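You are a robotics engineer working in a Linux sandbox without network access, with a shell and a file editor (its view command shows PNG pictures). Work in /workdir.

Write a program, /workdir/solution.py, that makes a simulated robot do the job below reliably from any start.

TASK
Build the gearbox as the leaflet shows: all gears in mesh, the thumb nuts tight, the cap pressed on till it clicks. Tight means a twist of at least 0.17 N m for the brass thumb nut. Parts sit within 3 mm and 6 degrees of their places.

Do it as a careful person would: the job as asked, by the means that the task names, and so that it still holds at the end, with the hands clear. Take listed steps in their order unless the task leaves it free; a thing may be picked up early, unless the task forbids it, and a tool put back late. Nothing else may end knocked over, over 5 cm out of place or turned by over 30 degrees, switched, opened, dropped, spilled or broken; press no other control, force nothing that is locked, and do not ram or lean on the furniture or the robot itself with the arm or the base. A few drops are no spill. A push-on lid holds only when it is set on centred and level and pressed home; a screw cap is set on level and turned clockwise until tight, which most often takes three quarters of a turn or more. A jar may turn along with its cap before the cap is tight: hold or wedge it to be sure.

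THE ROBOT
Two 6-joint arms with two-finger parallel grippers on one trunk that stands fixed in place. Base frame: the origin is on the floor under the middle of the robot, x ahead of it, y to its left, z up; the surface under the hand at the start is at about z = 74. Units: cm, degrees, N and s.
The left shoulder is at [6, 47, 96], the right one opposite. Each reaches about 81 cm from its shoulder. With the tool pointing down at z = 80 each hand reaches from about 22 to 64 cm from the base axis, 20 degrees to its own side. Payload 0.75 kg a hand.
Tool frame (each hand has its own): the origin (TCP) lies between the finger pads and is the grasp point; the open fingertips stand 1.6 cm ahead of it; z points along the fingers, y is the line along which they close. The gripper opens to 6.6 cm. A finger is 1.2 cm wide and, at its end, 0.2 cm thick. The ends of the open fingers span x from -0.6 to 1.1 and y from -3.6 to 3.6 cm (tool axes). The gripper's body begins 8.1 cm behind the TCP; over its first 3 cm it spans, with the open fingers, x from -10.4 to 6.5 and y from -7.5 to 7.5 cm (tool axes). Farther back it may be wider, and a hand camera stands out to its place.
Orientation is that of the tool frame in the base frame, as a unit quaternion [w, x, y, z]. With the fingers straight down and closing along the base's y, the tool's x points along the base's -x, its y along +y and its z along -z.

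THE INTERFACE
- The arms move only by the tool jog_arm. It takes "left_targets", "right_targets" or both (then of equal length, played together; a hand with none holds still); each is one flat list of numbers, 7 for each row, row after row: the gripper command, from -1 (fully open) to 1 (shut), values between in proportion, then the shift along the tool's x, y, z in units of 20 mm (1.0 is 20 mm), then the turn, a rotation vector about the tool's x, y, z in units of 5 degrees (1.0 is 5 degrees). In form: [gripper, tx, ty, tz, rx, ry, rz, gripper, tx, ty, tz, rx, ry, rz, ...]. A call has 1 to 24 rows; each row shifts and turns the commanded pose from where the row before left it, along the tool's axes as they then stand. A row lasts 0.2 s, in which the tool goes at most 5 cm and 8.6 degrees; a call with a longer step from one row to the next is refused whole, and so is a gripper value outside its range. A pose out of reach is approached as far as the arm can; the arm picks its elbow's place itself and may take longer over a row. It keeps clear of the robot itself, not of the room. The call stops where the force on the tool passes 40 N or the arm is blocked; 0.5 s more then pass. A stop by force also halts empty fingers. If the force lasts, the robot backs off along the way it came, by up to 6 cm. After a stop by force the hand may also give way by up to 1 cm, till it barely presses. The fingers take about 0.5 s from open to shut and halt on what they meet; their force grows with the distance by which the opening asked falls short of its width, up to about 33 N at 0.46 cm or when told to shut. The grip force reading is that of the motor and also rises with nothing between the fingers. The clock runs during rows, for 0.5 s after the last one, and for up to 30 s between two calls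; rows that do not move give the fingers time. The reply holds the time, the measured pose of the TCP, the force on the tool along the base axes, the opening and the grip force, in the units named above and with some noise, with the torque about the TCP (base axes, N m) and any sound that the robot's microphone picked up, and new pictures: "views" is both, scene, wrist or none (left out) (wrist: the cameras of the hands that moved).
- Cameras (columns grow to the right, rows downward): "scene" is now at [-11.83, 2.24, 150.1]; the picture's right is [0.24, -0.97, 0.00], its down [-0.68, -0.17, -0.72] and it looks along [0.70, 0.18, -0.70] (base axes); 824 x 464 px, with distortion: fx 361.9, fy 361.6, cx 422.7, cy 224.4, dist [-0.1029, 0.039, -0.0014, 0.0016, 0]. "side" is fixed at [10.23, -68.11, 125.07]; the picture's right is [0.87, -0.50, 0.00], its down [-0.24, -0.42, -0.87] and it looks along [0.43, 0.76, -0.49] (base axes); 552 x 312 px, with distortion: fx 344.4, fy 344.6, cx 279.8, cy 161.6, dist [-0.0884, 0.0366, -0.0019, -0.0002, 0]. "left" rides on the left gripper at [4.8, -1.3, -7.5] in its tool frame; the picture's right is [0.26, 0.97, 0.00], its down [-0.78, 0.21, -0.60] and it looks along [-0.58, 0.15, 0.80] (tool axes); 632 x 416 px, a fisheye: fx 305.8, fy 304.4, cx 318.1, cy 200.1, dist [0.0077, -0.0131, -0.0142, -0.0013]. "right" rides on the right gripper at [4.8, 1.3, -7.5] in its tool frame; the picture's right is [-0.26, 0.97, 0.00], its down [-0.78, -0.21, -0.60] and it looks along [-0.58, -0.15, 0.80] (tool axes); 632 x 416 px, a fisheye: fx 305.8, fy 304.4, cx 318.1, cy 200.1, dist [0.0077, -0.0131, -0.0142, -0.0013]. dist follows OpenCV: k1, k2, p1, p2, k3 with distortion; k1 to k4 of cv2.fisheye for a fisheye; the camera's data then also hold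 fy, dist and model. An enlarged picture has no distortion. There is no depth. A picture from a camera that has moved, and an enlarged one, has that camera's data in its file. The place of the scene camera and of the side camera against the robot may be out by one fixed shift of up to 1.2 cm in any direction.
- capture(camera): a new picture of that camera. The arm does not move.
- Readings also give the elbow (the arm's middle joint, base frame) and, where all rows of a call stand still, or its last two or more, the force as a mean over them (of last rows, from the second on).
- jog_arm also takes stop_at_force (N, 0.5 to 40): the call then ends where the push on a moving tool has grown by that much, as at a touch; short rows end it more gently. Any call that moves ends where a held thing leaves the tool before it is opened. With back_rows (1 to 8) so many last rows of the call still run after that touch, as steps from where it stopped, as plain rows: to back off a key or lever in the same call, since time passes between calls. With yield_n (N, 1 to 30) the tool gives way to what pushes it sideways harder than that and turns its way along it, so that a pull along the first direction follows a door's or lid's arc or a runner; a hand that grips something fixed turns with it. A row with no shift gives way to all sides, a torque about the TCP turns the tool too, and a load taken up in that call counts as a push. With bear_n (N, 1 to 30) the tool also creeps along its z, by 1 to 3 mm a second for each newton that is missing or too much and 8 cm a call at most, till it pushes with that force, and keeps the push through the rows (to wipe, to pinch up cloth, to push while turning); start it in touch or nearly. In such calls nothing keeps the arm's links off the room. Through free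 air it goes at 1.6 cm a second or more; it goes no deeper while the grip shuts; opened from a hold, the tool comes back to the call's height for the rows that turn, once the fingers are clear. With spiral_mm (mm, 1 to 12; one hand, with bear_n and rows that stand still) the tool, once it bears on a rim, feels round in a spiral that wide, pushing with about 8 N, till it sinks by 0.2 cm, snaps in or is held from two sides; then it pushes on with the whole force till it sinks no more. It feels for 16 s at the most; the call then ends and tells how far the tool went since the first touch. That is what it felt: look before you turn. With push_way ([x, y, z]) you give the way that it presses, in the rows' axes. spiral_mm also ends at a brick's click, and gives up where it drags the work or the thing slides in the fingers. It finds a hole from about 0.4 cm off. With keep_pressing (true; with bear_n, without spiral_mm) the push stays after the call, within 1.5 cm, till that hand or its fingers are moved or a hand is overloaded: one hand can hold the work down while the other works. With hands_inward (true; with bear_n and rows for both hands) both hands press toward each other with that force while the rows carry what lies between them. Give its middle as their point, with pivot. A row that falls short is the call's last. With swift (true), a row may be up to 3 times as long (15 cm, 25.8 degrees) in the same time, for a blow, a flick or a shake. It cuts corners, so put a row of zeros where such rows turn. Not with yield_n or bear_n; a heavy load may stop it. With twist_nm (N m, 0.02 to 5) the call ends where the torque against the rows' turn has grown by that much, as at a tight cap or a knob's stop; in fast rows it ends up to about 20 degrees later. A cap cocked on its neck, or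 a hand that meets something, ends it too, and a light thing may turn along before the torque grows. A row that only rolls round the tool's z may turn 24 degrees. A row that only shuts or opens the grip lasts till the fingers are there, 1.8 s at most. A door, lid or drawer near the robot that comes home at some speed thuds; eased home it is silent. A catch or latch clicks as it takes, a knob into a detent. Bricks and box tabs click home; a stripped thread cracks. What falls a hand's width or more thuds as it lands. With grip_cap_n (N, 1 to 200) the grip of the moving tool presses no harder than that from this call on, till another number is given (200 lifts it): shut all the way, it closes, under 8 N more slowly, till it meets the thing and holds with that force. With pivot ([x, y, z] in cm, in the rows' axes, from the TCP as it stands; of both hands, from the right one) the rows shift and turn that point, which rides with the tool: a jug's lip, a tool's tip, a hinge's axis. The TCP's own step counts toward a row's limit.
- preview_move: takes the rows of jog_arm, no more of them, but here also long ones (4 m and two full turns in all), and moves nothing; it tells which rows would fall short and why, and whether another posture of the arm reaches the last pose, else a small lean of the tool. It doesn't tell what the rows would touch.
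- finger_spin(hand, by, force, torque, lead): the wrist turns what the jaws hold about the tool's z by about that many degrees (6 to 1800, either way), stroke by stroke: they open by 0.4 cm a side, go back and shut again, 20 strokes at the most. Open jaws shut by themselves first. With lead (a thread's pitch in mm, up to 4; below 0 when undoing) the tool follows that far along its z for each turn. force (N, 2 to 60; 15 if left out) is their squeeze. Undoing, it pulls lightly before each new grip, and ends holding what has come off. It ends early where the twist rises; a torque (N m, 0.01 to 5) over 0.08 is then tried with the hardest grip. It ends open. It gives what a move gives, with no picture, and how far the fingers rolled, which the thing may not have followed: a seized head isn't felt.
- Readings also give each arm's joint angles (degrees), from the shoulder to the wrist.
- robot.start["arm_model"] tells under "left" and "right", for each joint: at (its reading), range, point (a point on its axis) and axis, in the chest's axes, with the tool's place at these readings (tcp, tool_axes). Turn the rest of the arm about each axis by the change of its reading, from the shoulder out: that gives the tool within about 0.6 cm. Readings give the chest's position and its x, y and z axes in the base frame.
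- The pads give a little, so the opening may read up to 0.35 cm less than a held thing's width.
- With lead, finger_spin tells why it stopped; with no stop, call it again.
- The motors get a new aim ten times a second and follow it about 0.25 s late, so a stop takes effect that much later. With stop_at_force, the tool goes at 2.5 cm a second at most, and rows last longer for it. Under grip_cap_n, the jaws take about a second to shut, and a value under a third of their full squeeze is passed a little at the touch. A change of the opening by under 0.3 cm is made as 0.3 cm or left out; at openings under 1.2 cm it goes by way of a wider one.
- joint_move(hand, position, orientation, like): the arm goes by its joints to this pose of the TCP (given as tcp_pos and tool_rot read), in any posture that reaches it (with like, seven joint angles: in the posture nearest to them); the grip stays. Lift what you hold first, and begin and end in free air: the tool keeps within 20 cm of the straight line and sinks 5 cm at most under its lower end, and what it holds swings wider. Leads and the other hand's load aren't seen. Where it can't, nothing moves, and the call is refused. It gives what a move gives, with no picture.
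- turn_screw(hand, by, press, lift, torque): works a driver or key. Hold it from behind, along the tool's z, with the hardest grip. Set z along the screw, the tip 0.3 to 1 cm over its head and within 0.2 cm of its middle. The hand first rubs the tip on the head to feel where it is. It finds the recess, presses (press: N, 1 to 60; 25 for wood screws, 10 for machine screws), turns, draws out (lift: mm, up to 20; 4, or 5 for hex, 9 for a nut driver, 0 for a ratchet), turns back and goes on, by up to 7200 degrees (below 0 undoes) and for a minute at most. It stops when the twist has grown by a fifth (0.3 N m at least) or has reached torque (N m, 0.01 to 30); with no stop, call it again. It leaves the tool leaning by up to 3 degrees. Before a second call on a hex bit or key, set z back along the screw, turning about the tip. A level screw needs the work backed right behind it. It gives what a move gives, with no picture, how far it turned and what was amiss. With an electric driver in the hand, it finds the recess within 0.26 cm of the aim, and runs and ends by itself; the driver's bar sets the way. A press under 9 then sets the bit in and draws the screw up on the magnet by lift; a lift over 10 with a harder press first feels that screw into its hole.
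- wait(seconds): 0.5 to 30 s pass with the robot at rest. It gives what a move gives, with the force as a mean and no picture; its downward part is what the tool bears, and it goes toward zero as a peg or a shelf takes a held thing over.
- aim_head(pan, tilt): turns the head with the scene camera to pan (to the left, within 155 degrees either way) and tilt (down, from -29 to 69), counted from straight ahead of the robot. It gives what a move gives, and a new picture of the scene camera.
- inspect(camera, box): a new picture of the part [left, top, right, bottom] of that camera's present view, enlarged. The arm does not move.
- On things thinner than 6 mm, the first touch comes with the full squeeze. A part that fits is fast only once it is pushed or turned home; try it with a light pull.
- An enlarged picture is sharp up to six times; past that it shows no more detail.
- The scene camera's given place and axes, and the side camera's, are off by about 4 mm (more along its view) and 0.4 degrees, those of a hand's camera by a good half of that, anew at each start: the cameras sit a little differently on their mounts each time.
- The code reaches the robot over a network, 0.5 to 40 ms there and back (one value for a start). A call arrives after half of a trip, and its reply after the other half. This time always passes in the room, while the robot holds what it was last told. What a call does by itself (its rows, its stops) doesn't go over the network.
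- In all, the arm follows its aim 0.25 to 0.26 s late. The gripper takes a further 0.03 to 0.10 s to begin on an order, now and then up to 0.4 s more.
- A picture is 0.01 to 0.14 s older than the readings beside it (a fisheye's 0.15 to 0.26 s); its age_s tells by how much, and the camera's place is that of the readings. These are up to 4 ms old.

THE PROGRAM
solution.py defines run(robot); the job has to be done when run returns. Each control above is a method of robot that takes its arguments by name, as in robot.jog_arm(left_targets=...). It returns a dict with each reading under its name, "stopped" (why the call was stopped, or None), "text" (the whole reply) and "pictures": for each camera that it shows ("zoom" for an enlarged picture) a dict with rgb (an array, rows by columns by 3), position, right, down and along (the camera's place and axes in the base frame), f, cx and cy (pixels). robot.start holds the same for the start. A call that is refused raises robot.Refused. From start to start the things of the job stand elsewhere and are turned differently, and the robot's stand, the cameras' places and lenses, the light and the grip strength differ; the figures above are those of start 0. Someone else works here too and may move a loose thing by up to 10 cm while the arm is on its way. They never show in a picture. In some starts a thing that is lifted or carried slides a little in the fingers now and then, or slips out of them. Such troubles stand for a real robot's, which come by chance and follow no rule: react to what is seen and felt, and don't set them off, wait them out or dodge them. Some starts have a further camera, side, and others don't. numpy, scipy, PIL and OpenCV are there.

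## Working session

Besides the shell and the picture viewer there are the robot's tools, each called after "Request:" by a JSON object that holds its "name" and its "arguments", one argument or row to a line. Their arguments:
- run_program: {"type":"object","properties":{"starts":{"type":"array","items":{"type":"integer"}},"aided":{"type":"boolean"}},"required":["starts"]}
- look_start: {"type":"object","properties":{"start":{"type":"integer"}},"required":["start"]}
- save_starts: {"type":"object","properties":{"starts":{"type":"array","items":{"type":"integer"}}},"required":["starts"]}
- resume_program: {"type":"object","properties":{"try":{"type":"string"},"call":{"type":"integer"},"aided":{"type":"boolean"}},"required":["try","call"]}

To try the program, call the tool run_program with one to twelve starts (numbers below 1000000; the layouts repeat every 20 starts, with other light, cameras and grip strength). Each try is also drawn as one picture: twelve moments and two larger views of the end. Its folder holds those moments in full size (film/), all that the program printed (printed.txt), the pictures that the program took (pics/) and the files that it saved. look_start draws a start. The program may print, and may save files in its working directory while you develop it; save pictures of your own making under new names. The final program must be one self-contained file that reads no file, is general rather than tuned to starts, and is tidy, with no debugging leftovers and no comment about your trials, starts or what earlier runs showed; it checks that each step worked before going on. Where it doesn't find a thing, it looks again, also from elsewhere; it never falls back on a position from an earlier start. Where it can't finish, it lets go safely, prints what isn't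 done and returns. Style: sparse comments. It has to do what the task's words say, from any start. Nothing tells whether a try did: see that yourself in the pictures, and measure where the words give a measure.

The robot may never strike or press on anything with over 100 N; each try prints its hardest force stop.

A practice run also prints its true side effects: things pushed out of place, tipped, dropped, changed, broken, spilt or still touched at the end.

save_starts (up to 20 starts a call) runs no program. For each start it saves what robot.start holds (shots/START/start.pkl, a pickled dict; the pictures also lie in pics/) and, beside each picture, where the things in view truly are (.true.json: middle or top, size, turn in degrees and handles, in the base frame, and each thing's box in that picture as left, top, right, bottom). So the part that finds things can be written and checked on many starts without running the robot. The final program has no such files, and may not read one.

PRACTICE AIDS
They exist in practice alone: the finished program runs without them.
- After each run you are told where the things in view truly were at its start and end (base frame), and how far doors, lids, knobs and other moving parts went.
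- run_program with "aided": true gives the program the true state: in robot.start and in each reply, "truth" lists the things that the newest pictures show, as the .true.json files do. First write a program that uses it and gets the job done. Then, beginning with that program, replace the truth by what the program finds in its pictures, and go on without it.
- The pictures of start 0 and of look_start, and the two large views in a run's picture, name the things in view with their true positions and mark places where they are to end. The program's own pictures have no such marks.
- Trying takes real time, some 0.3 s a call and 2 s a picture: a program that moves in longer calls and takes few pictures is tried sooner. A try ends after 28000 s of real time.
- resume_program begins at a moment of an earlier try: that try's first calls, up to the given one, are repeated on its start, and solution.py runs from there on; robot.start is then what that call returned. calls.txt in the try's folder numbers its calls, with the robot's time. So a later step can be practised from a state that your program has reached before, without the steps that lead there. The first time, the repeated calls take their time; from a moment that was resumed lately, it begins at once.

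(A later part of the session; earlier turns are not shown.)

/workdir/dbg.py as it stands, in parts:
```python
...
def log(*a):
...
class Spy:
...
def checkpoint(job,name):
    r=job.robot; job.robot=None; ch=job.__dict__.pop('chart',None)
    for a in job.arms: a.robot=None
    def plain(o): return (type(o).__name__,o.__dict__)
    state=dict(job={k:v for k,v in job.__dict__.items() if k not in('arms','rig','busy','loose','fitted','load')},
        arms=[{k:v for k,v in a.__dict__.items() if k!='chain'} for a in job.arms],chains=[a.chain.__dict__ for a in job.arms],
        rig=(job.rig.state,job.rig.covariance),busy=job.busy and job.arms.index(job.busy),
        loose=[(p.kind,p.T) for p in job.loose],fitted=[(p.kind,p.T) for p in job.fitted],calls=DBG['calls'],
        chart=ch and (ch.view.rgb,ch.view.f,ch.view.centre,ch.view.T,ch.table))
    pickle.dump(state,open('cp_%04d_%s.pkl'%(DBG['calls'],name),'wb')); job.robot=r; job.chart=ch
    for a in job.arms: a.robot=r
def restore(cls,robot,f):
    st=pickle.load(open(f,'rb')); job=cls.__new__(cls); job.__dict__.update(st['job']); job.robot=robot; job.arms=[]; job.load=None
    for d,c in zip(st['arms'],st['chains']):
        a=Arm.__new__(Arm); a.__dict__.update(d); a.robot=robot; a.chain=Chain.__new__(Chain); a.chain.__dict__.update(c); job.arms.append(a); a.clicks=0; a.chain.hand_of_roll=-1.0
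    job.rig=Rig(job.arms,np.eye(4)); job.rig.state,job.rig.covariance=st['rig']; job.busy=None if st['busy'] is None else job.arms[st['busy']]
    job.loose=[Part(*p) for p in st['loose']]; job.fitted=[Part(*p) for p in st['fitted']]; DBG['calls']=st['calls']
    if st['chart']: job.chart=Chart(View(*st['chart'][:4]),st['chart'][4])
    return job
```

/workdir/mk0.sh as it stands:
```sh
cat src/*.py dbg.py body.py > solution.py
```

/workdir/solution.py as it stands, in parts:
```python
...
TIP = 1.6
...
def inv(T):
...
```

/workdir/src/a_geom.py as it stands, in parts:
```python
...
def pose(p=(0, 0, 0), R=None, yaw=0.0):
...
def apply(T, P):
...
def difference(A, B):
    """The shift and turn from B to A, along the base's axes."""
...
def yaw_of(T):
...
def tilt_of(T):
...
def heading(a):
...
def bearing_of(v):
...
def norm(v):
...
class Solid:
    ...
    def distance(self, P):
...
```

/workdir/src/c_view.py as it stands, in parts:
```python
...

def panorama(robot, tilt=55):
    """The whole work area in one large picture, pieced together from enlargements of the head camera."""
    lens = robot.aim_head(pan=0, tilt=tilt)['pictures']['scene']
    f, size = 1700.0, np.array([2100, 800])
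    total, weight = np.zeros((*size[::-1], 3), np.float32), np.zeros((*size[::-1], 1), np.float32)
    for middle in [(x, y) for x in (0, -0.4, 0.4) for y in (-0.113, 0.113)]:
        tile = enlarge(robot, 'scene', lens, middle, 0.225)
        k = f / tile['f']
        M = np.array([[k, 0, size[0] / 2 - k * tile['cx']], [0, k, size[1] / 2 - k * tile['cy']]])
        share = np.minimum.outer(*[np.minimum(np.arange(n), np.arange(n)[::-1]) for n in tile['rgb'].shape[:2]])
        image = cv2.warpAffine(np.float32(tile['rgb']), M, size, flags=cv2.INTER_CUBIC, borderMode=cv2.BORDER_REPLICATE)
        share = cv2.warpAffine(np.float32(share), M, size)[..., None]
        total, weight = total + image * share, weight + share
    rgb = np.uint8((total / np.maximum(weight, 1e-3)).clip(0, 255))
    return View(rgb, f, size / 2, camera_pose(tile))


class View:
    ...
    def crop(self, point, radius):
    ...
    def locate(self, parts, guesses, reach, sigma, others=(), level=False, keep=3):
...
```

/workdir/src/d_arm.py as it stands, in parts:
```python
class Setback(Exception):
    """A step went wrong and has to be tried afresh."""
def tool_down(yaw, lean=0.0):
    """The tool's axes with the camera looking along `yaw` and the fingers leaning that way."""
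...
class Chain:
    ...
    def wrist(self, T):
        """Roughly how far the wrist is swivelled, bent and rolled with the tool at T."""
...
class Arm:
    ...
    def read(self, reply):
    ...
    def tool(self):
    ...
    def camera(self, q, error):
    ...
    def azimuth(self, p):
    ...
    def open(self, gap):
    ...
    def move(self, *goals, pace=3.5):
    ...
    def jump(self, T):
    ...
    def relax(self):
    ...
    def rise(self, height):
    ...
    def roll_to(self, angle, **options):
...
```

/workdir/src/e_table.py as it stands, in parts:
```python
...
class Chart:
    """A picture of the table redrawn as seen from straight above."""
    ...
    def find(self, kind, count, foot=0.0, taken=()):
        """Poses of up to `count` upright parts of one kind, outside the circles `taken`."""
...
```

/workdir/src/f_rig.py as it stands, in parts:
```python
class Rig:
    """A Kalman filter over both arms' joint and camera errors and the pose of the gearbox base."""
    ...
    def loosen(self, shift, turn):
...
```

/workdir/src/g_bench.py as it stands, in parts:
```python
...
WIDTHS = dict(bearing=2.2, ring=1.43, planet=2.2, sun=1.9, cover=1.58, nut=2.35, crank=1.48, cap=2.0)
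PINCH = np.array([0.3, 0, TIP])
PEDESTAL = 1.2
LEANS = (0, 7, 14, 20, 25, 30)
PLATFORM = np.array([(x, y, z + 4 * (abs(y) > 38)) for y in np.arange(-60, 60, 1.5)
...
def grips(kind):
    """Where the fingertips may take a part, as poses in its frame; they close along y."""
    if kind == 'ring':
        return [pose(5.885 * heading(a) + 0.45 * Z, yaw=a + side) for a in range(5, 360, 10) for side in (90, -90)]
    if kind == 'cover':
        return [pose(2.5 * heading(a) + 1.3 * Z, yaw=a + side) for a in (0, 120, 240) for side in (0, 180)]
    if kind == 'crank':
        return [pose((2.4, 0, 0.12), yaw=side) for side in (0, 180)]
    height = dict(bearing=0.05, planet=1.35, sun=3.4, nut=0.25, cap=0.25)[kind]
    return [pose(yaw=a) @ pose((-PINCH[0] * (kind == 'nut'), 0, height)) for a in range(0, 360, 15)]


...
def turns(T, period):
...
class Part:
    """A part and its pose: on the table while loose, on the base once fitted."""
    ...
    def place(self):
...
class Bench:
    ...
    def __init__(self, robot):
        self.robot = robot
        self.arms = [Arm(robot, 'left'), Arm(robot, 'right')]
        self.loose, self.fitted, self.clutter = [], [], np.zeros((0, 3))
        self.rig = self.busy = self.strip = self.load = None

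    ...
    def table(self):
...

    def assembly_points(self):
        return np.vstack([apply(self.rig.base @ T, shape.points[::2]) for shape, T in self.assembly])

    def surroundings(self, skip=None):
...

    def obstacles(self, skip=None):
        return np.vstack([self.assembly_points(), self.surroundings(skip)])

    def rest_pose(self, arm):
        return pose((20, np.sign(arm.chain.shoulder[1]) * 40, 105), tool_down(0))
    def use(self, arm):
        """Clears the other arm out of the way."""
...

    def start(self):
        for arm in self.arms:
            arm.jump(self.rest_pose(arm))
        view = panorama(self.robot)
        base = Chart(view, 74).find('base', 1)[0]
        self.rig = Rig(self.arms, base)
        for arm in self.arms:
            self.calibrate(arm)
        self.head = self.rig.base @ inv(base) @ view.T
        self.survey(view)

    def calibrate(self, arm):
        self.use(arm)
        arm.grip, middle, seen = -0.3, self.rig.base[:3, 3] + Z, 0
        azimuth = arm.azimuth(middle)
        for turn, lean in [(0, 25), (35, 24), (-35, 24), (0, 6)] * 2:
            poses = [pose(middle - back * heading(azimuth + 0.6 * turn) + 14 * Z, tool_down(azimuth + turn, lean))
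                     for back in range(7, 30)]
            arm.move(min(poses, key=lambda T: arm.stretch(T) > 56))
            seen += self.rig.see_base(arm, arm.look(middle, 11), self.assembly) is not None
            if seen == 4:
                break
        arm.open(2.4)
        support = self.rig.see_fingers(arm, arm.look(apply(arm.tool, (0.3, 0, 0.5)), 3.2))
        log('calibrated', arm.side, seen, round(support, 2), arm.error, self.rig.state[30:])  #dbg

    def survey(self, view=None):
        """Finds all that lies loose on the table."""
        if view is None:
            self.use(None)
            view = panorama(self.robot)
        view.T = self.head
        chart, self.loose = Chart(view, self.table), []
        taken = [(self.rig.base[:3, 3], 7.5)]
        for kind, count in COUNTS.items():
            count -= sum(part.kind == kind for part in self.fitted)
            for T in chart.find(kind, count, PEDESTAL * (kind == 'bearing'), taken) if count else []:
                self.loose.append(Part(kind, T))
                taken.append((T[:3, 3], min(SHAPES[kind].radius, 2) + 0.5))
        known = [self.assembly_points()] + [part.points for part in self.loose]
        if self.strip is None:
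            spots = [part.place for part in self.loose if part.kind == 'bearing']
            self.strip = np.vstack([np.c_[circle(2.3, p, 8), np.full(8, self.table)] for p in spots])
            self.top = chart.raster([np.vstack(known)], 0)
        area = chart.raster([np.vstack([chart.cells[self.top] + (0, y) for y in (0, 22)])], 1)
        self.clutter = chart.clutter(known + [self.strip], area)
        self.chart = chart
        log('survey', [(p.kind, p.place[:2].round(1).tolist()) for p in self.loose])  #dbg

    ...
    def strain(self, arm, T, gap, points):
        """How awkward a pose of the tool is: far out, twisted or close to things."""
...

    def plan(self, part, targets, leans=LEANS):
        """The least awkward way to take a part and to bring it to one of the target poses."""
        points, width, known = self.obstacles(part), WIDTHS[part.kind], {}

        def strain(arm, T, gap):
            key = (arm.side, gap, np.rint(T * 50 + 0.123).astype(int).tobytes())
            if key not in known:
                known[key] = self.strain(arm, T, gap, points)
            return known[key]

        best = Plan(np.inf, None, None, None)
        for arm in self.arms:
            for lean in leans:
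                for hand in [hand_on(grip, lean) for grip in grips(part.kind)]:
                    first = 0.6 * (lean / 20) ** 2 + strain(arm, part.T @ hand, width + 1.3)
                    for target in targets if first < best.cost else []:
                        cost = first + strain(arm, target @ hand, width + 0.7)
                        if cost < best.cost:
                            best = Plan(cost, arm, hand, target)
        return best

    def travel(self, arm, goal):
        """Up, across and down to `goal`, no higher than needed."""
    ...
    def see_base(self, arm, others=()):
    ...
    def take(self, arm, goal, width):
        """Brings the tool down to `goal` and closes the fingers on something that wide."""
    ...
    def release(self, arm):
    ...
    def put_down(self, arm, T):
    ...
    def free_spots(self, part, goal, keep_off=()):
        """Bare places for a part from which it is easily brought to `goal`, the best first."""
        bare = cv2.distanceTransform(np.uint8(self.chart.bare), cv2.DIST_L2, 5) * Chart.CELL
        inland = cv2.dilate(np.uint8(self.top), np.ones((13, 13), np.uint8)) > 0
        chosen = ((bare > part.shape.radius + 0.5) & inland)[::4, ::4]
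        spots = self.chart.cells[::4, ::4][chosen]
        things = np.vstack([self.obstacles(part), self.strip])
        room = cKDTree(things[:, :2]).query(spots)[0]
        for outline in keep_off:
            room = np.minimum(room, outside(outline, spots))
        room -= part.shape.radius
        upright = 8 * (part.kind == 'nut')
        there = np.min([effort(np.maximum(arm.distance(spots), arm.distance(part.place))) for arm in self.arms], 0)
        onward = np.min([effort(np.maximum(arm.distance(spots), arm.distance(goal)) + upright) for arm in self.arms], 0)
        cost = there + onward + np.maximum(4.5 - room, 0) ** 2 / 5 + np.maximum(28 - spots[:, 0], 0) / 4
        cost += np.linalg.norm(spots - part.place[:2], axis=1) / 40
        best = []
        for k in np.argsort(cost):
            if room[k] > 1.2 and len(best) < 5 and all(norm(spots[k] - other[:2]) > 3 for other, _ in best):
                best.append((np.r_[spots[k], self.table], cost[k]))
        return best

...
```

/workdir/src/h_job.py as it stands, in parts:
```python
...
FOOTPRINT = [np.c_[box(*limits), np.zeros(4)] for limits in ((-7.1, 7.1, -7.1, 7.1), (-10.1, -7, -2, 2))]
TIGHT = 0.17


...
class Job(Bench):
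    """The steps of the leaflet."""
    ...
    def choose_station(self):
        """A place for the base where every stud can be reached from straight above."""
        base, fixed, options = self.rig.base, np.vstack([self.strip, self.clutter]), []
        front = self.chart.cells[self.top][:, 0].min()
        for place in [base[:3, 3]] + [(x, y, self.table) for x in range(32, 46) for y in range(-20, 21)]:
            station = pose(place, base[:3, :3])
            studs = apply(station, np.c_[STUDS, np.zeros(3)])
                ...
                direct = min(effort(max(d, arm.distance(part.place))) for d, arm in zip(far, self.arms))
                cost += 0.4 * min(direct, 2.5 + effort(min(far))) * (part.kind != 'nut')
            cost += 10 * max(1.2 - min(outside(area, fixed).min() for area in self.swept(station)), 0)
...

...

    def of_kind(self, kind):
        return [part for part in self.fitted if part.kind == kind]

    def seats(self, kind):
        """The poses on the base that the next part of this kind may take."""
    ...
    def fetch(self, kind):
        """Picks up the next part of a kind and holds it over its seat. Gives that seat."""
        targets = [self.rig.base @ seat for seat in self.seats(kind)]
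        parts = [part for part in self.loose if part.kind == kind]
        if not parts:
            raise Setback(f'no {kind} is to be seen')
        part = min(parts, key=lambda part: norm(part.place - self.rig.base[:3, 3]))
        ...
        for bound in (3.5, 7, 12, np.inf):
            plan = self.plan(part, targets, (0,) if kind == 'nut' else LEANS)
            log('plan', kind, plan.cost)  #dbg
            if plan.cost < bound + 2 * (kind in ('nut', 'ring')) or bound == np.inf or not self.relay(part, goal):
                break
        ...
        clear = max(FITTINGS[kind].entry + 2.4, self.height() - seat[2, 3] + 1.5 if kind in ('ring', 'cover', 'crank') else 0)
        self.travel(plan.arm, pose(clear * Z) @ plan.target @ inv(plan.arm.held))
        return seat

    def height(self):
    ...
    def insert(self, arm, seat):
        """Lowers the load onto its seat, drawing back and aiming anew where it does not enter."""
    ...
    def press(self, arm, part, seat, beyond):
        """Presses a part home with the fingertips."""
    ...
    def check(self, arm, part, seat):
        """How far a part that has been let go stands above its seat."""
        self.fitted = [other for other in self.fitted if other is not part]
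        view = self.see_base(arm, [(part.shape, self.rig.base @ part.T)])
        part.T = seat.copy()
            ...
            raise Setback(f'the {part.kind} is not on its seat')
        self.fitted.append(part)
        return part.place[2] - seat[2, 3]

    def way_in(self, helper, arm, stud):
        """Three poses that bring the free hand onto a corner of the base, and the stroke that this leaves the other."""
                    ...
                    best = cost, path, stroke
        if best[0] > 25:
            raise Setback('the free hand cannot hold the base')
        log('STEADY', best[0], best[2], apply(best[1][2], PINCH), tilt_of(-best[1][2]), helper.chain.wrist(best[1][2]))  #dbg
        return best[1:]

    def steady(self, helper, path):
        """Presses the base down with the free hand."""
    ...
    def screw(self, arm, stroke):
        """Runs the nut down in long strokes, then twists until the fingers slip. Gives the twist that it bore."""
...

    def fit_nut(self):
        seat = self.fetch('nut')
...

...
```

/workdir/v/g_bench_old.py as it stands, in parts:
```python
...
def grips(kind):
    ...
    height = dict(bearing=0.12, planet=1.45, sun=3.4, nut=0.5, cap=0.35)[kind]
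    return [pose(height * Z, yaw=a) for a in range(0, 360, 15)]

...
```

```bash
cd /workdir && python3 - <<'E'
p='src/g_bench.py'; s=open(p).read()
s=s.replace("self.rig = self.busy = self.strip = self.load = None","self.rig = self.busy = self.strip = self.load = self.pending = self.head_error = None")
s=s.replace('''    def obstacles(self, skip=None):
        return np.vstack([self.assembly_points(), self.surroundings(skip)])
''','''    def obstacles(self, skip=None):
        pending = [apply(self.rig.base, self.pending.points)] if self.pending not in (None, skip) else []
        return np.vstack([self.assembly_points(), self.surroundings(skip)] + pending)
''')
a=s.index("    def start(self):"); b=s.index("    def calibrate(")
s=s[:a]+'''    def start(self):
        """Finds the base, learns the errors of both arms on it and surveys the table."""
        for arm in self.arms:
            arm.jump(self.rest_pose(arm))
        self.busy = None
        for aim in HEAD_AIMS:
            view = panorama(self.robot, *aim)
            found = Chart(view, TABLE).find('base', 1)
            if found:
                break
        else:
            raise Setback('the base is not to be seen')
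        self.rig = Rig(self.arms, found[0])
        for arm in self.arms:
            self.calibrate(arm)
        self.use(None)
        view = panorama(self.robot, *aim)
        self.head_error = self.rig.base @ inv(self.find_base(view).T)
        self.survey(view)

'''+s[b:]
s=s.replace('''                break
        arm.open(2.4)
''','''                break
        else:
            raise Setback('the hand camera does not find the base')
        arm.open(2.4)
''')
a=s.index("    def survey("); b=s.index("        chart, self.loose = Chart")
s=s[:a]+'''    def find_base(self, view):
        """Fits the base, with what is on it, to a picture of the head camera."""
        base = self.rig.base
        view, sigma = view.crop(base[:3, 3], 24), [1, 1, 1 if self.head_error is None else 0.1, 0.3, 0.3, 5]
        near = view.locate(self.assembly, [base @ pose(yaw=a) for a in (-3, 0, 3)], 2.5, sigma, level=True)
        far = view.locate(self.assembly, [base @ pose(yaw=a) for a in range(-60, 61, 3)], 12, sigma, level=True, keep=6)
        log(' find_base', near.support, far.support, difference(near.T, base), difference(far.T, base))  #dbg
        return far if far.support > near.support + 0.05 else near

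    def survey(self, view=None, aim=HEAD_AIMS[0]):
        """Finds the base and all that lies loose on the table."""
        if view is None:
            self.use(None)
            view = panorama(self.robot, *aim)
        view.T = self.head_error @ view.T
        fit = self.find_base(view)
        moved = difference(fit.T, self.rig.base)
        if fit.support > 0.3 and (norm(moved[:2]) > 0.7 or abs(moved[5]) > 2):
            self.rig.state[30:] += moved[[0, 1, 2, 5]] * (1, 1, 0, 1)
            self.rig.loosen(0.5, 2)
'''+s[b:]
s=s.replace("            count -= sum(part.kind == kind for part in self.fitted)\n","            count -= len(self.of_kind(kind))\n")
s=s.replace('''    def assembly_points(self):''','''    def of_kind(self, kind):
        return [part for part in self.fitted if part.kind == kind]

    def assembly_points(self):''')
s=s.replace("PEDESTAL = 1.2\n","TABLE, PEDESTAL = 74.0, 1.2\nHEAD_AIMS = ((0, 55), (14, 50), (-14, 50))\n")
s+='''
    def park(self, arm):
        """Sets the load down on the nearest bare place."""
        part, options = self.load, []
        points = self.obstacles(part)
        part.T = arm.tool @ arm.held
        for spot, cost in self.free_spots(part, self.rig.base[:3, 3]):
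            for T in turns(pose(spot, yaw=yaw_of(part.T)), 0):
                T = T @ pose(-part.shape.middle)
                options.append((cost + self.strain(arm, T @ inv(arm.held), arm.gap + 1, points), T))
        cost, T = min(options, key=lambda option: option[0], default=(np.inf, None))
        if cost == np.inf:
            raise Setback(f'there is no place for the {part.kind}')
        self.put_down(arm, T)

    def withdraw(self):
        """Takes both hands away from the work, wherever they are, and empties them."""
        for arm in sorted(self.arms, key=lambda arm: arm is self.busy):
            carrying = arm is self.busy and self.load is not None and arm.gap > WIDTHS[self.load.kind] / 2
            if norm(arm.tool[:3, 3] - self.rest_pose(arm)[:3, 3]) < 4 and not carrying:
                continue
            arm.relax()
            if arm is self.busy and not carrying:
                self.load = None
                arm.open(max(arm.gap, 0.5) + 0.8 * (arm.grip > 0.9))
            if arm.tool[2, 3] < self.table + 14:
                away = (arm is not self.busy) * 5 * heading(bearing_of(arm.tool[:3, 3] - self.rig.base[:3, 3]))
                arm.move(pose(1.3 * Z) @ arm.tool, pose(6 * Z + away) @ arm.tool, pace=1.5)
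            if carrying:
                self.park(arm)
            self.travel(arm, self.rest_pose(arm))
            arm.jump(self.rest_pose(arm))
        self.busy = None
'''
open(p,'w').write(s)

p='src/c_view.py'; s=open(p).read()
s=s.replace("def panorama(robot, tilt=55):","def panorama(robot, pan, tilt):").replace("aim_head(pan=0, tilt=tilt)","aim_head(pan=pan, tilt=tilt)")
open(p,'w').write(s)

p='src/h_job.py'; s=open(p).read()
s=s.replace('''    def of_kind(self, kind):
        return [part for part in self.fitted if part.kind == kind]

''','')
s=s.replace('''        parts = [part for part in self.loose if part.kind == kind]
        if not parts:
''','''        for aim in HEAD_AIMS:
            if not any(part.kind == kind for part in self.loose):
                self.survey(aim=aim)
        parts = [part for part in self.loose if part.kind == kind]
        if not parts:
''')
s=s.replace("plan = self.plan(part, targets, (0,) if kind == 'nut' else LEANS)","plan = self.plan(part, targets)")
s=s.replace("bound + 2 * (kind in ('nut', 'ring'))","bound + 2 * (kind == 'ring')")
s=s.replace('''        self.fitted = [other for other in self.fitted if other is not part]
''','').replace('''        self.fitted.append(part)
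        return part.place[2] - seat[2, 3]''','''        return part.place[2] - seat[2, 3]''')
s=s.replace('''        if best[0] > 25:
            raise Setback('the free hand cannot hold the base')
        log('STEADY', best[0], best[2], apply(best[1][2], PINCH), tilt_of(-best[1][2]), helper.chain.wrist(best[1][2]))  #dbg
        return best[1:]
''','''        return best
''')
a=s.index("    def fit_nut(self):")
s=s[:a]+'''    def tighten(self, nut, seat):
        """Screws a nut home with one hand while the other holds the base."""
        grip = pose(max(nut.place[2] - seat[2, 3] + 0.2, 0.6) * Z + seat[:3, 3])
        stud, points, options = (self.rig.base @ seat)[:3, 3], self.obstacles(nut), []
        for arm, helper in (self.arms, self.arms[::-1]):
            yaw = arm.azimuth(stud) + (90 if arm.side == 'left' else -90) - yaw_of(self.rig.base)
            hand = grip @ pose(-TIP * -Z, tool_down(yaw))
            cost = self.strain(arm, self.rig.base @ hand, 3.0, points)
            if cost < 10:
                more, path, stroke = self.way_in(helper, arm, stud)
                options.append((cost + more, arm, helper, hand, path, stroke))
        cost, arm, helper, hand, path, stroke = min(options, key=lambda option: option[0], default=[np.inf] * 6)
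        if cost > 30:
            raise Setback('the hands cannot get at the nut')
        log('STEADY', [o[0] for o in options], arm.side, stroke, apply(path[2], PINCH), tilt_of(-path[2]), helper.chain.wrist(path[2]))  #dbg
        planned = self.rig.base
        self.use(arm)
        arm.grip = 1 - 3.2 / 3.3
        self.travel(arm, pose(4.5 * Z) @ planned @ hand)
        self.see_base(arm)
        self.take(arm, self.rig.base @ hand, WIDTHS['nut'])
        path = [self.rig.base @ inv(planned) @ T for T in path]
        self.steady(helper, path)
        twist = self.screw(arm, stroke)
        arm.open(3.0)
        helper.relax()
        helper.move(path[1], path[0])
        self.travel(helper, self.rest_pose(helper))
        arm.rise(4.5)
        arm.roll_to(np.mean(stroke) / 2)
        if self.check(arm, nut, seat) > 0.25 or twist < TIGHT:
            raise Setback('the nut is not tight')
        print(f'nut tightened to {twist:.2f} N m')

    def revisit(self, part):
        """Brings a hand over a part that has been put on the base."""
        there = self.rig.base @ part.T
        plan = self.plan(Part(part.kind, there), [there])
        if plan.arm is None:
            raise Setback(f'the {part.kind} is out of reach')
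        self.use(plan.arm)
        plan.arm.grip = 1 - (WIDTHS[part.kind] + 1.3) / 3.3
        self.travel(plan.arm, pose(4.5 * Z) @ there @ plan.hand)

    def fit(self, kind):
        """Puts the next part of a kind on the base, unless one is there already, and brings it home."""
        if self.pending is None:
            self.seat = self.insert(*self.fetch(kind))
            self.pending = self.load
            self.pending.T = inv(self.rig.base) @ self.busy.tool @ self.busy.held
            self.loose.remove(self.pending)
            self.release(self.busy)
        else:
            self.revisit(self.pending)
        arm, part, seat = self.busy, self.pending, self.seat
        arm.clicks, lift = 0, self.check(arm, part, seat)
        if kind == 'nut':
            self.tighten(part, seat)
        else:
            for beyond in (-0.05, 0, 0.1, 0.2, 0.3):
                if lift < 0.17 and (kind != 'cap' or arm.clicks):
                    break
                self.press(arm, part, seat, beyond)
                lift = self.check(arm, part, seat)
            if lift > 0.25:
                raise Setback(f'the {kind} does not go home')
        self.fitted.append(part)
        self.pending = None

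    def attempt(self, step, *arguments):
        """Does a step, and after a setback clears the hands, looks anew and tries again."""
        for tried in range(6):
            try:
                if tried:
                    self.withdraw()
                    if self.head_error is not None:
                        self.survey()
                return step(*arguments)
            except (Setback, self.robot.Refused) as setback:
                print('setback:', setback)
                log('SETBACK', setback)  #dbg
        raise Setback('it failed again and again')

    def build(self):
        self.attempt(self.start)
        self.attempt(self.place_base)
        checkpoint(self, 'base')  #dbg
        for kind in STEPS[len(self.fitted):]:
            self.attempt(self.fit, kind)
            checkpoint(self, kind)  #dbg


def run(robot):
    job = Job(robot)
    try:
        job.build()
        print('the gearbox is built')
    except Setback as setback:
        print(f'not done ({setback}):', ', '.join(STEPS[len(job.fitted):]))
    finally:
        with suppress(Setback, robot.Refused):
            job.withdraw()
'''
s=s.replace("pose(-TIP * -Z, tool_down(yaw))","pose(TIP * Z, tool_down(yaw))")
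s=s.replace('''        self.travel(plan.arm, pose(clear * Z) @ plan.target @ inv(plan.arm.held))
        return seat
''','''        self.travel(plan.arm, pose(clear * Z) @ plan.target @ inv(plan.arm.held))
        return plan.arm, seat
''').replace("holds it over its seat. Gives that seat.","holds it over its seat. Gives the arm and that seat.")
s=s.replace("TIGHT = 0.17\n","STEPS = ['bearing'] * 4 + ['ring'] + ['planet'] * 3 + ['sun', 'cover'] + ['nut'] * 3 + ['crank', 'cap']\nTIGHT = 0.17\n")
open(p,'w').write(s)

p='src/g_bench.py'; s=open(p).read()
s=s.replace("        upright = 8 * (part.kind == 'nut')\n","").replace("arm.distance(goal)) + upright)","arm.distance(goal)))")
s=s.replace("def plan(self, part, targets, leans=LEANS):","def plan(self, part, targets):").replace("for lean in leans:","for lean in LEANS:")
s=s.replace("[pose(yaw=a) @ pose((-PINCH[0] * (kind == 'nut'), 0, height)) for a in range(0, 360, 15)]","[pose(height * Z, yaw=a) for a in range(0, 360, 15)]")
s=s.replace("if self.pending not in (None, skip) else []","if self.pending and not skip else []")
s=s.replace("self.load = self.pending = self.head_error = None","self.load = self.pending = self.seat = self.head_error = None")
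open(p,'w').write(s)
p='src/h_job.py'; s=open(p).read()
s=s.replace(" * (part.kind != 'nut')","")
open(p,'w').write(s)

p='dbg.py'; s=open(p).read()
s=s.replace("not in('arms','rig','busy','loose','fitted','load')","not in('arms','rig','busy','loose','fitted','load','pending')").replace("job.load=None","job.load=job.pending=None")
open(p,'w').write(s)
E
cat > body.py <<'E'
_run=run
def run(robot):
    robot=Spy(robot)
    if robot.start['t']<1: return _run(robot)
    job=restore(Job,robot,'/workdir/runs/028_start105/cp_0527_cover.pkl')
    job.head_error=job.head@inv(panorama(robot,0,55).T); job.survey()
    try:
        for kind in STEPS[len(job.fitted):]:
            job.attempt(job.fit,kind); checkpoint(job,kind)
    except Setback as e: log('GIVE UP',e)
    job.withdraw()
E
sh mk0.sh; python3 -c "import solution"
```

```text
(no output)
```

Request:
{"name": "resume_program", "arguments": {
  "try": "028_start105",
  "call": 527,
  "aided": true
}}

```text
start 105: the program crashed; ended at 1394 s after 665 calls; force stops 0; side effects: gb nut0 is still touched; picture: runs/033_start105/film.png
truly, at the start (base frame, cm): gearbox base middle [46.5, 4.8, 76.9], turned -79.0 degrees; skate bearing middle [28.3, 2.7, 75.5], turned -100.0 degrees; skate bearing middle [27.3, -2.6, 75.5], turned -100.0 degrees; skate bearing middle [26.4, -7.9, 75.5], turned -100.0 degrees; skate bearing middle [25.4, -13.2, 75.5], turned -100.0 degrees; ring gear middle [49.1, 29.8, 74.6], turned 5.0 degrees; planet gear middle [27.0, 32.9, 75.1], turned -46.0 degrees; planet gear middle [26.5, 25.7, 75.1], turned -102.0 degrees; planet gear middle [26.7, 18.5, 75.1], turned -90.0 degrees; sun gear middle [35.4, 31.1, 77.6], turned 40.0 degrees; three-armed cover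 middle [43.0, -15.1, 75.1], turned 26.0 degrees; hand crank middle [34.3, 17.7, 75.7], turned -92.0 degrees; brass thumb nut middle [52.5, 18.7, 74.8], turned -65.0 degrees; brass thumb nut middle [28.8, 9.0, 74.8], turned 90.0 degrees; brass thumb nut middle [34.0, 10.5, 74.8], turned -117.0 degrees; shaft cap middle [54.3, -9.7, 74.7], turned 152.0 degrees
truly, at the end (base frame, cm): gearbox base middle [39.6, 6.6, 76.9], turned -126.0 degrees; ring gear middle [38.9, 5.5, 75.8], turned -124.0 degrees; planet gear middle [35.6, 4.0, 76.5], turned -46.0 degrees; planet gear middle [41.8, 3.3, 76.5], turned -103.0 degrees; planet gear middle [39.2, 9.0, 76.5], turned 165.0 degrees; sun gear middle [38.8, 5.4, 78.9], turned -41.0 degrees; three-armed cover middle [38.6, 4.2, 77.6], turned -6.0 degrees; hand crank middle [30.2, 24.3, 75.7], turned -104.0 degrees; brass thumb nut middle [38.4, 1.3, 80.1], turned -84.0 degrees; brass thumb nut middle [35.4, 7.9, 79.5], turned 66.0 degrees; brass thumb nut middle [42.7, 7.2, 79.5], turned 154.0 degrees; shaft cap middle [54.3, -9.7, 74.7], turned 152.0 degrees; bearing stand middle [25.9, -5.0, 74.8], turned -96.0 degrees; gearbox leaflet middle [69.7, -1.4, 87.3], turned -89.0 degrees; burnt nozzle middle [30.0, 40.5, 76.4], turned -90.0 degrees; nozzle stand middle [30.0, 40.5, 75.2], turned -90.0 degrees
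setback: the nut is not tight
setback: stopped in row 1 (left hand): the held thing left the tool; the commanded pose is now the measured one
setback: stopped in row 1 (left hand): the held thing left the tool; the commanded pose is now the measured one
setback: the base is not where it was
setback: stopped in row 1 (left hand): the held thing left the tool; the commanded pose is now the measured one
nut tightened to 0.29 N m
nut tightened to 0.26 N m
setback: the arm fell short
setback: the arm fell short
setback: the arm fell short
setback: the arm fell short
setback: the arm fell short
setback: the arm fell short
Traceback (most recent call last):
  File "solution.py", line 1723, in run
    job.withdraw()
    ~~~~~~~~~~~~^^
  File "solution.py", line 1276, in withdraw
    arm.relax()
    ~~~~~~~~~^^
  File "solution.py", line 730, in relax
    self.send(np.linspace(self.command, self.q + self.slack.mean(0), 3)[1:])
    ~~~~~~~~~^^^^^^^^^^^^^^^^^^^^^^^^^^^^^^^^^^^^^^^^^^^^^^^^^^^^^^^^^^^^^^^
  File "solution.py", line 619, in send
    self.jog(rows[k:k + 24])
    ~~~~~~~~^^^^^^^^^^^^^^^^
  File "solution.py", line 605, in jog
    raise Setback(self.reply['stopped'] or 'the arm fell short')
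<run_path>.Setback: the arm fell short
```

```bash
cd /workdir; grep -v "taken\|  line\|  lower" runs/033_start105/log.txt | cut -c1-250 | head -120
```

```text
534 538  travel right [ 20. -40. 105.] level 83.8
542 544  find_base 0.62 0.62 [-0.02 -0.07 -0.    0.    0.01  0.11] [-0.02 -0.07 -0.    0.    0.01  0.11]
542 544 survey [('crank', [33.9, 19.6]), ('cap', [54.0, -9.9]), ('nut', [33.6, 10.2]), ('nut', [28.5, 8.6]), ('nut', [52.1, 18.4])]
542 544 plan nut 0.39
542 544 PICK nut [33.59 10.19 74.06] cost 0.39 left lean 7.0 stretch 43.65 53.59
542 544  travel left [33.66 10.12 80.49] level 80.5
545 555  spot nut 0.57 [ 0.04  0.07  0.01  0.01  0.   -0.  ]
552 560  dip [ 1.16 -0.42  1.2 ]
553 562  gap 2.24 [1.24 0.   0.59]
554 562  travel left [41.12  3.46 84.29] level 81.1
557 565  hand nut 0.59 2.24 [-0.03  0.    0.01 -0.04 -0.07  0.  ]
559 566  base 0.45 [0.01 0.02 0.14]
562 570  dip [-0.05 -0.49 -0.76]
570 577  base 0.51 [ 0.01  0.07 -0.07]
570 577  measure nut 0.57 [ 0.02  0.02  0.58 -0.09  0.25  0.  ]
570 577   TRUE brass thumb nut [41.4, 4.0, 80.1] -136.0 tilt 0 [79.3, 80.9]
570 577 STEADY [np.float64(4.14054568715585)] left (-160, 10) [34.9  -7.24 75.38] 22.0 [ 22.48  23.61 106.68]
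570 577  travel left [41.03  3.75 85.66] level 85.2
573 587  base 0.57 [ 0.01 -0.06  0.14]
581 596  dip [-0.38 -0.7  -0.7 ]
582 598  gap 2.3 [-0.33 -0.55 -0.81]
582 598  travel right [ 32.5  -12.38  82.47] level 82.5
591 610  stroke False 2.3 -9.14 0.09 [41.11  3.73 81.02]
595 617  stroke False 2.24 -9.37 0.03 [41.09  3.63 80.73]
599 623  stroke False 2.27 -9.31 0.04 [41.06  3.72 80.48]
603 630  stroke False 2.27 -9.13 0.07 [40.98  3.7  80.52]
607 636   STOPPED jog_arm stopped in row 5 (left hand): the torque grew by the amount asked; the commanded pose is now the measured one
607 636  stroke True 2.1 97.11 -0.07 [40.96  3.75 80.31]
633 657  twist 0.03 [0.05, 0.1, 0.01, 0.09, 0.09, 0.03, 0.02, 0.06, 0.08, -0.02, 0.1, 0.07, 0.12, 0.05, 0.19, 0.15, 0.31, 0.28] 23.0
636 660  travel right [ 20. -40. 105.] level 84.0
641 667  base 0.55 [-0.06  0.03  0.25]
641 667  measure nut 0.71 [-0.01  0.02  0.44 -0.24  0.13  0.  ]
641 667   TRUE brass thumb nut [41.3, 4.0, 79.9] -143.0 tilt 0 [79.1, 80.7]
641 667 SETBACK the nut is not tight
644 673  travel left [ 20.  40. 105.] level 92.8
653 678  find_base 0.58 0.58 [-0.11 -0.06 -0.    0.02 -0.01  0.25] [-0.1  -0.06 -0.    0.02 -0.01  0.24]
653 678 survey [('crank', [30.4, 26.1]), ('cap', [53.9, -9.9]), ('nut', [28.5, 8.6]), ('nut', [52.1, 18.4])]
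653 678  travel left [41.01  3.67 85.67] level 85.7
656 689  base 0.53 [0.03 0.03 0.04]
656 689  measure nut 0.57 [0.01 0.01 0.38 0.16 0.11 0.  ]
656 689   TRUE brass thumb nut [41.3, 4.0, 79.9] -143.0 tilt 0 [79.1, 80.7]
656 689 STEADY [np.float64(4.0231688795840705)] left (-160, 10) [34.94 -7.27 75.4 ] 22.0 [ 22.45  23.65 106.72]
656 689  travel left [40.99  3.77 85.5 ] level 85.5
659 700  base 0.56 [ 0.02 -0.06  0.02]
671 712  dip [ -0.53   5.62 -23.93]
672 713  gap 2.04 [ -1.13   6.17 -26.88]
672 713  travel right [ 32.55 -12.41  82.51] level 82.5
685 728   STOPPED jog_arm stopped in row 2 (left hand): the torque grew by the amount asked; the commanded pose is now the measured one
685 728  stroke True 1.93 88.89 0.02 [41.1   4.41 78.35]
691 736   STOPPED jog_arm stopped in row 1 (left hand): the held thing left the tool; the commanded pose is now the measured one
691 736 SETBACK stopped in row 1 (left hand): the held thing left the tool; the commanded pose is now the measured one
693 738  travel right [ 20. -40. 105.] level 83.9
698 746  travel left [ 20.  40. 105.] level 83.4
707 751  find_base 0.48 0.49 [-0.62  0.64  0.    0.01 -0.01 -4.9 ] [-0.59  0.61 -0.    0.01  0.01 -7.08]
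707 751 survey [('crank', [30.3, 26.1]), ('cap', [53.9, -9.9]), ('nut', [28.4, 8.6]), ('nut', [52.0, 18.4])]
707 751  travel left [40.77  4.12 85.64] level 85.6
710 762  base 0.43 [ 0.15  0.04 -2.01]
710 762  measure nut 0.55 [ 0.01  0.    0.39  0.29 -0.06  0.  ]
710 762   TRUE brass thumb nut [41.3, 4.5, 79.9] -144.0 tilt 0 [79.1, 80.7]
710 762 STEADY [np.float64(4.261784668936257)] left (-160, -25) [33.68 -6.04 75.43] 38.0 [54.63 46.87 25.32]
710 762  travel left [41.01  4.2  85.53] level 85.5
713 775  base 0.43 [ 0.03 -0.04 -0.01]
727 788  dip [-0.19  0.77 -0.79]
728 790  gap 2.24 [-0.18  0.82 -1.18]
728 790  travel right [ 31.59 -10.75  82.4 ] level 82.4
736 800  stroke False 2.24 25.34 0.05 [41.06  4.24 80.9 ]
740 806  stroke False 2.27 25.9 0.04 [41.06  4.27 80.52]
744 810   STOPPED jog_arm stopped in row 2 (left hand): the torque grew by the amount asked; the commanded pose is now the measured one
744 810  stroke True 2.21 151.71 -0.22 [40.94  4.33 80.36]
748 814   STOPPED jog_arm stopped in row 1 (left hand): the held thing left the tool; the commanded pose is now the measured one
748 814 SETBACK stopped in row 1 (left hand): the held thing left the tool; the commanded pose is now the measured one
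750 817  travel right [ 20. -40. 105.] level 82.8
755 824  travel left [ 20.  40. 105.] level 85.3
764 830  find_base 0.5 0.5 [-0.19  0.46 -0.    0.   -0.01  1.37] [-0.19  0.46  0.    0.   -0.01  1.38]
764 830 survey [('crank', [30.3, 26.1]), ('cap', [53.9, -9.9]), ('nut', [28.4, 8.6]), ('nut', [52.0, 18.4])]
764 830  travel left [41.07  4.06 85.66] level 85.7
767 841  base 0.43 [-0.01  0.53  1.5 ]
767 841  measure nut 0.58 [ 0.    0.01  0.34 -0.02  0.23 -0.  ]
767 841   TRUE brass thumb nut [41.2, 5.0, 79.8] 6.0 tilt 0 [79.0, 80.6]
767 841 STEADY [np.float64(4.0993654238722055)] left (-160, 10) [33.87 -5.69 75.44] 38.0 [69.49 31.39 22.  ]
767 841  travel left [40.93  4.73 85.54] level 85.4
770 852  base 0.44 [ 0.01 -0.    0.17]
775 860  dip [ 0.08  0.24 -1.  ]
776 861  gap 2.3 [ 0.11  0.24 -1.17]
776 861  travel right [30.18 -9.7  82.41] level 82.4
780 872  stroke False 2.3 -9.38 0.13 [40.99  4.77 80.9 ]
784 878  stroke False 2.27 -9.18 0.0 [40.94  4.75 80.67]
788 885  stroke False 2.24 -9.21 0.03 [40.98  4.9  80.57]
792 892  stroke False 2.27 -9.2 -0.01 [40.82  4.9  80.4 ]
796 900  stroke False 2.24 -9.38 0.03 [41.05  5.05 80.45]
800 907  stroke False 2.27 -9.5 0.02 [40.92  4.82 80.39]
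804 914  stroke False 2.24 -9.39 0.12 [40.89  4.96 80.38]
808 922   STOPPED jog_arm stopped in row 8 (left hand): the torque grew by the amount asked; the commanded pose is now the measured one
808 922  stroke True 2.3 4.9 -0.1 [40.9   4.93 80.38]
834 943  twist 0.04 [0.2, 0.08, 0.14, 0.11, 0.16, 0.29, 0.32, 0.16, 0.29, 0.29, 0.29, 0.26, 0.12, 0.19, 0.3, 0.21, 0.19, 0.07] 22.5
837 946  travel right [ 20. -40. 105.] level 82.1
842 953  base None [0. 0. 0.]
842 953 SETBACK the base is not where it was
845 959  travel left [ 20.  40. 105.] level 89.6
854 964  find_base 0.29 0.49 [-1.87  1.77  0.    0.   -0.01  0.68] [ -1.79   1.79  -0.01  -0.     0.02 -30.89]
854 964 survey [('crank', [30.3, 26.1]), ('cap', [53.9, -9.9]), ('nut', [28.4, 8.6]), ('nut', [52.0, 18.4])]
854 964  travel left [40.87  5.   85.62] level 85.6
857 976  base 0.41 [ 0.17  0.06 -0.76]
857 976  measure nut 0.56 [ 0.    0.   -0.02 -0.07  0.05 -0.  ]
857 976   TRUE brass thumb nut [41.3, 5.4, 79.5] 166.0 tilt 0 [78.7, 80.3]
857 976 STEADY [np.float64(4.474189756114948)] left (-160, -60) [40.43 -5.25 75.45] 38.0 [49.99 50.45 46.67]
857 976  travel left [41.07  5.12 85.55] level 85.6
860 988  base 0.43 [-0.03 -0.02  0.24]
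866 996  dip [-0.4  -0.57  1.82]
867 998  gap 2.27 [-0.49 -0.49  1.35]
867 998  travel right [ 40.71 -10.73  82.24] level 82.2
876 1009   STOPPED jog_arm stopped in row 2 (left hand): the torque grew by the amount asked; the commanded pose is now the measured one
876 1009  stroke True 2.21 74.98 -0.22 [40.77  4.86 81.08]
899 1028   STOPPED jog_arm stopped in row 1 (left hand): the held thing left the tool; the commanded pose is now the measured one
899 1028 SETBACK stopped in row 1 (left hand): the held thing left the tool; the commanded pose is now the measured one
901 1031  travel right [ 20. -40. 105.] level 83.6
906 1038  travel left [ 20.  40. 105.] level 86.1
915 1044  find_base 0.44 0.48 [ 0.12  1.38 -0.   -0.   -0.   -3.68] [ 0.2   1.38 -0.    0.    0.   -6.02]
915 1044 survey [('crank', [30.3, 26.1]), ('cap', [53.9, -9.9]), ('nut', [28.4, 8.6]), ('nut', [52.0, 18.4])]
915 1044  travel left [41.4   6.27 85.25] level 85.2
```

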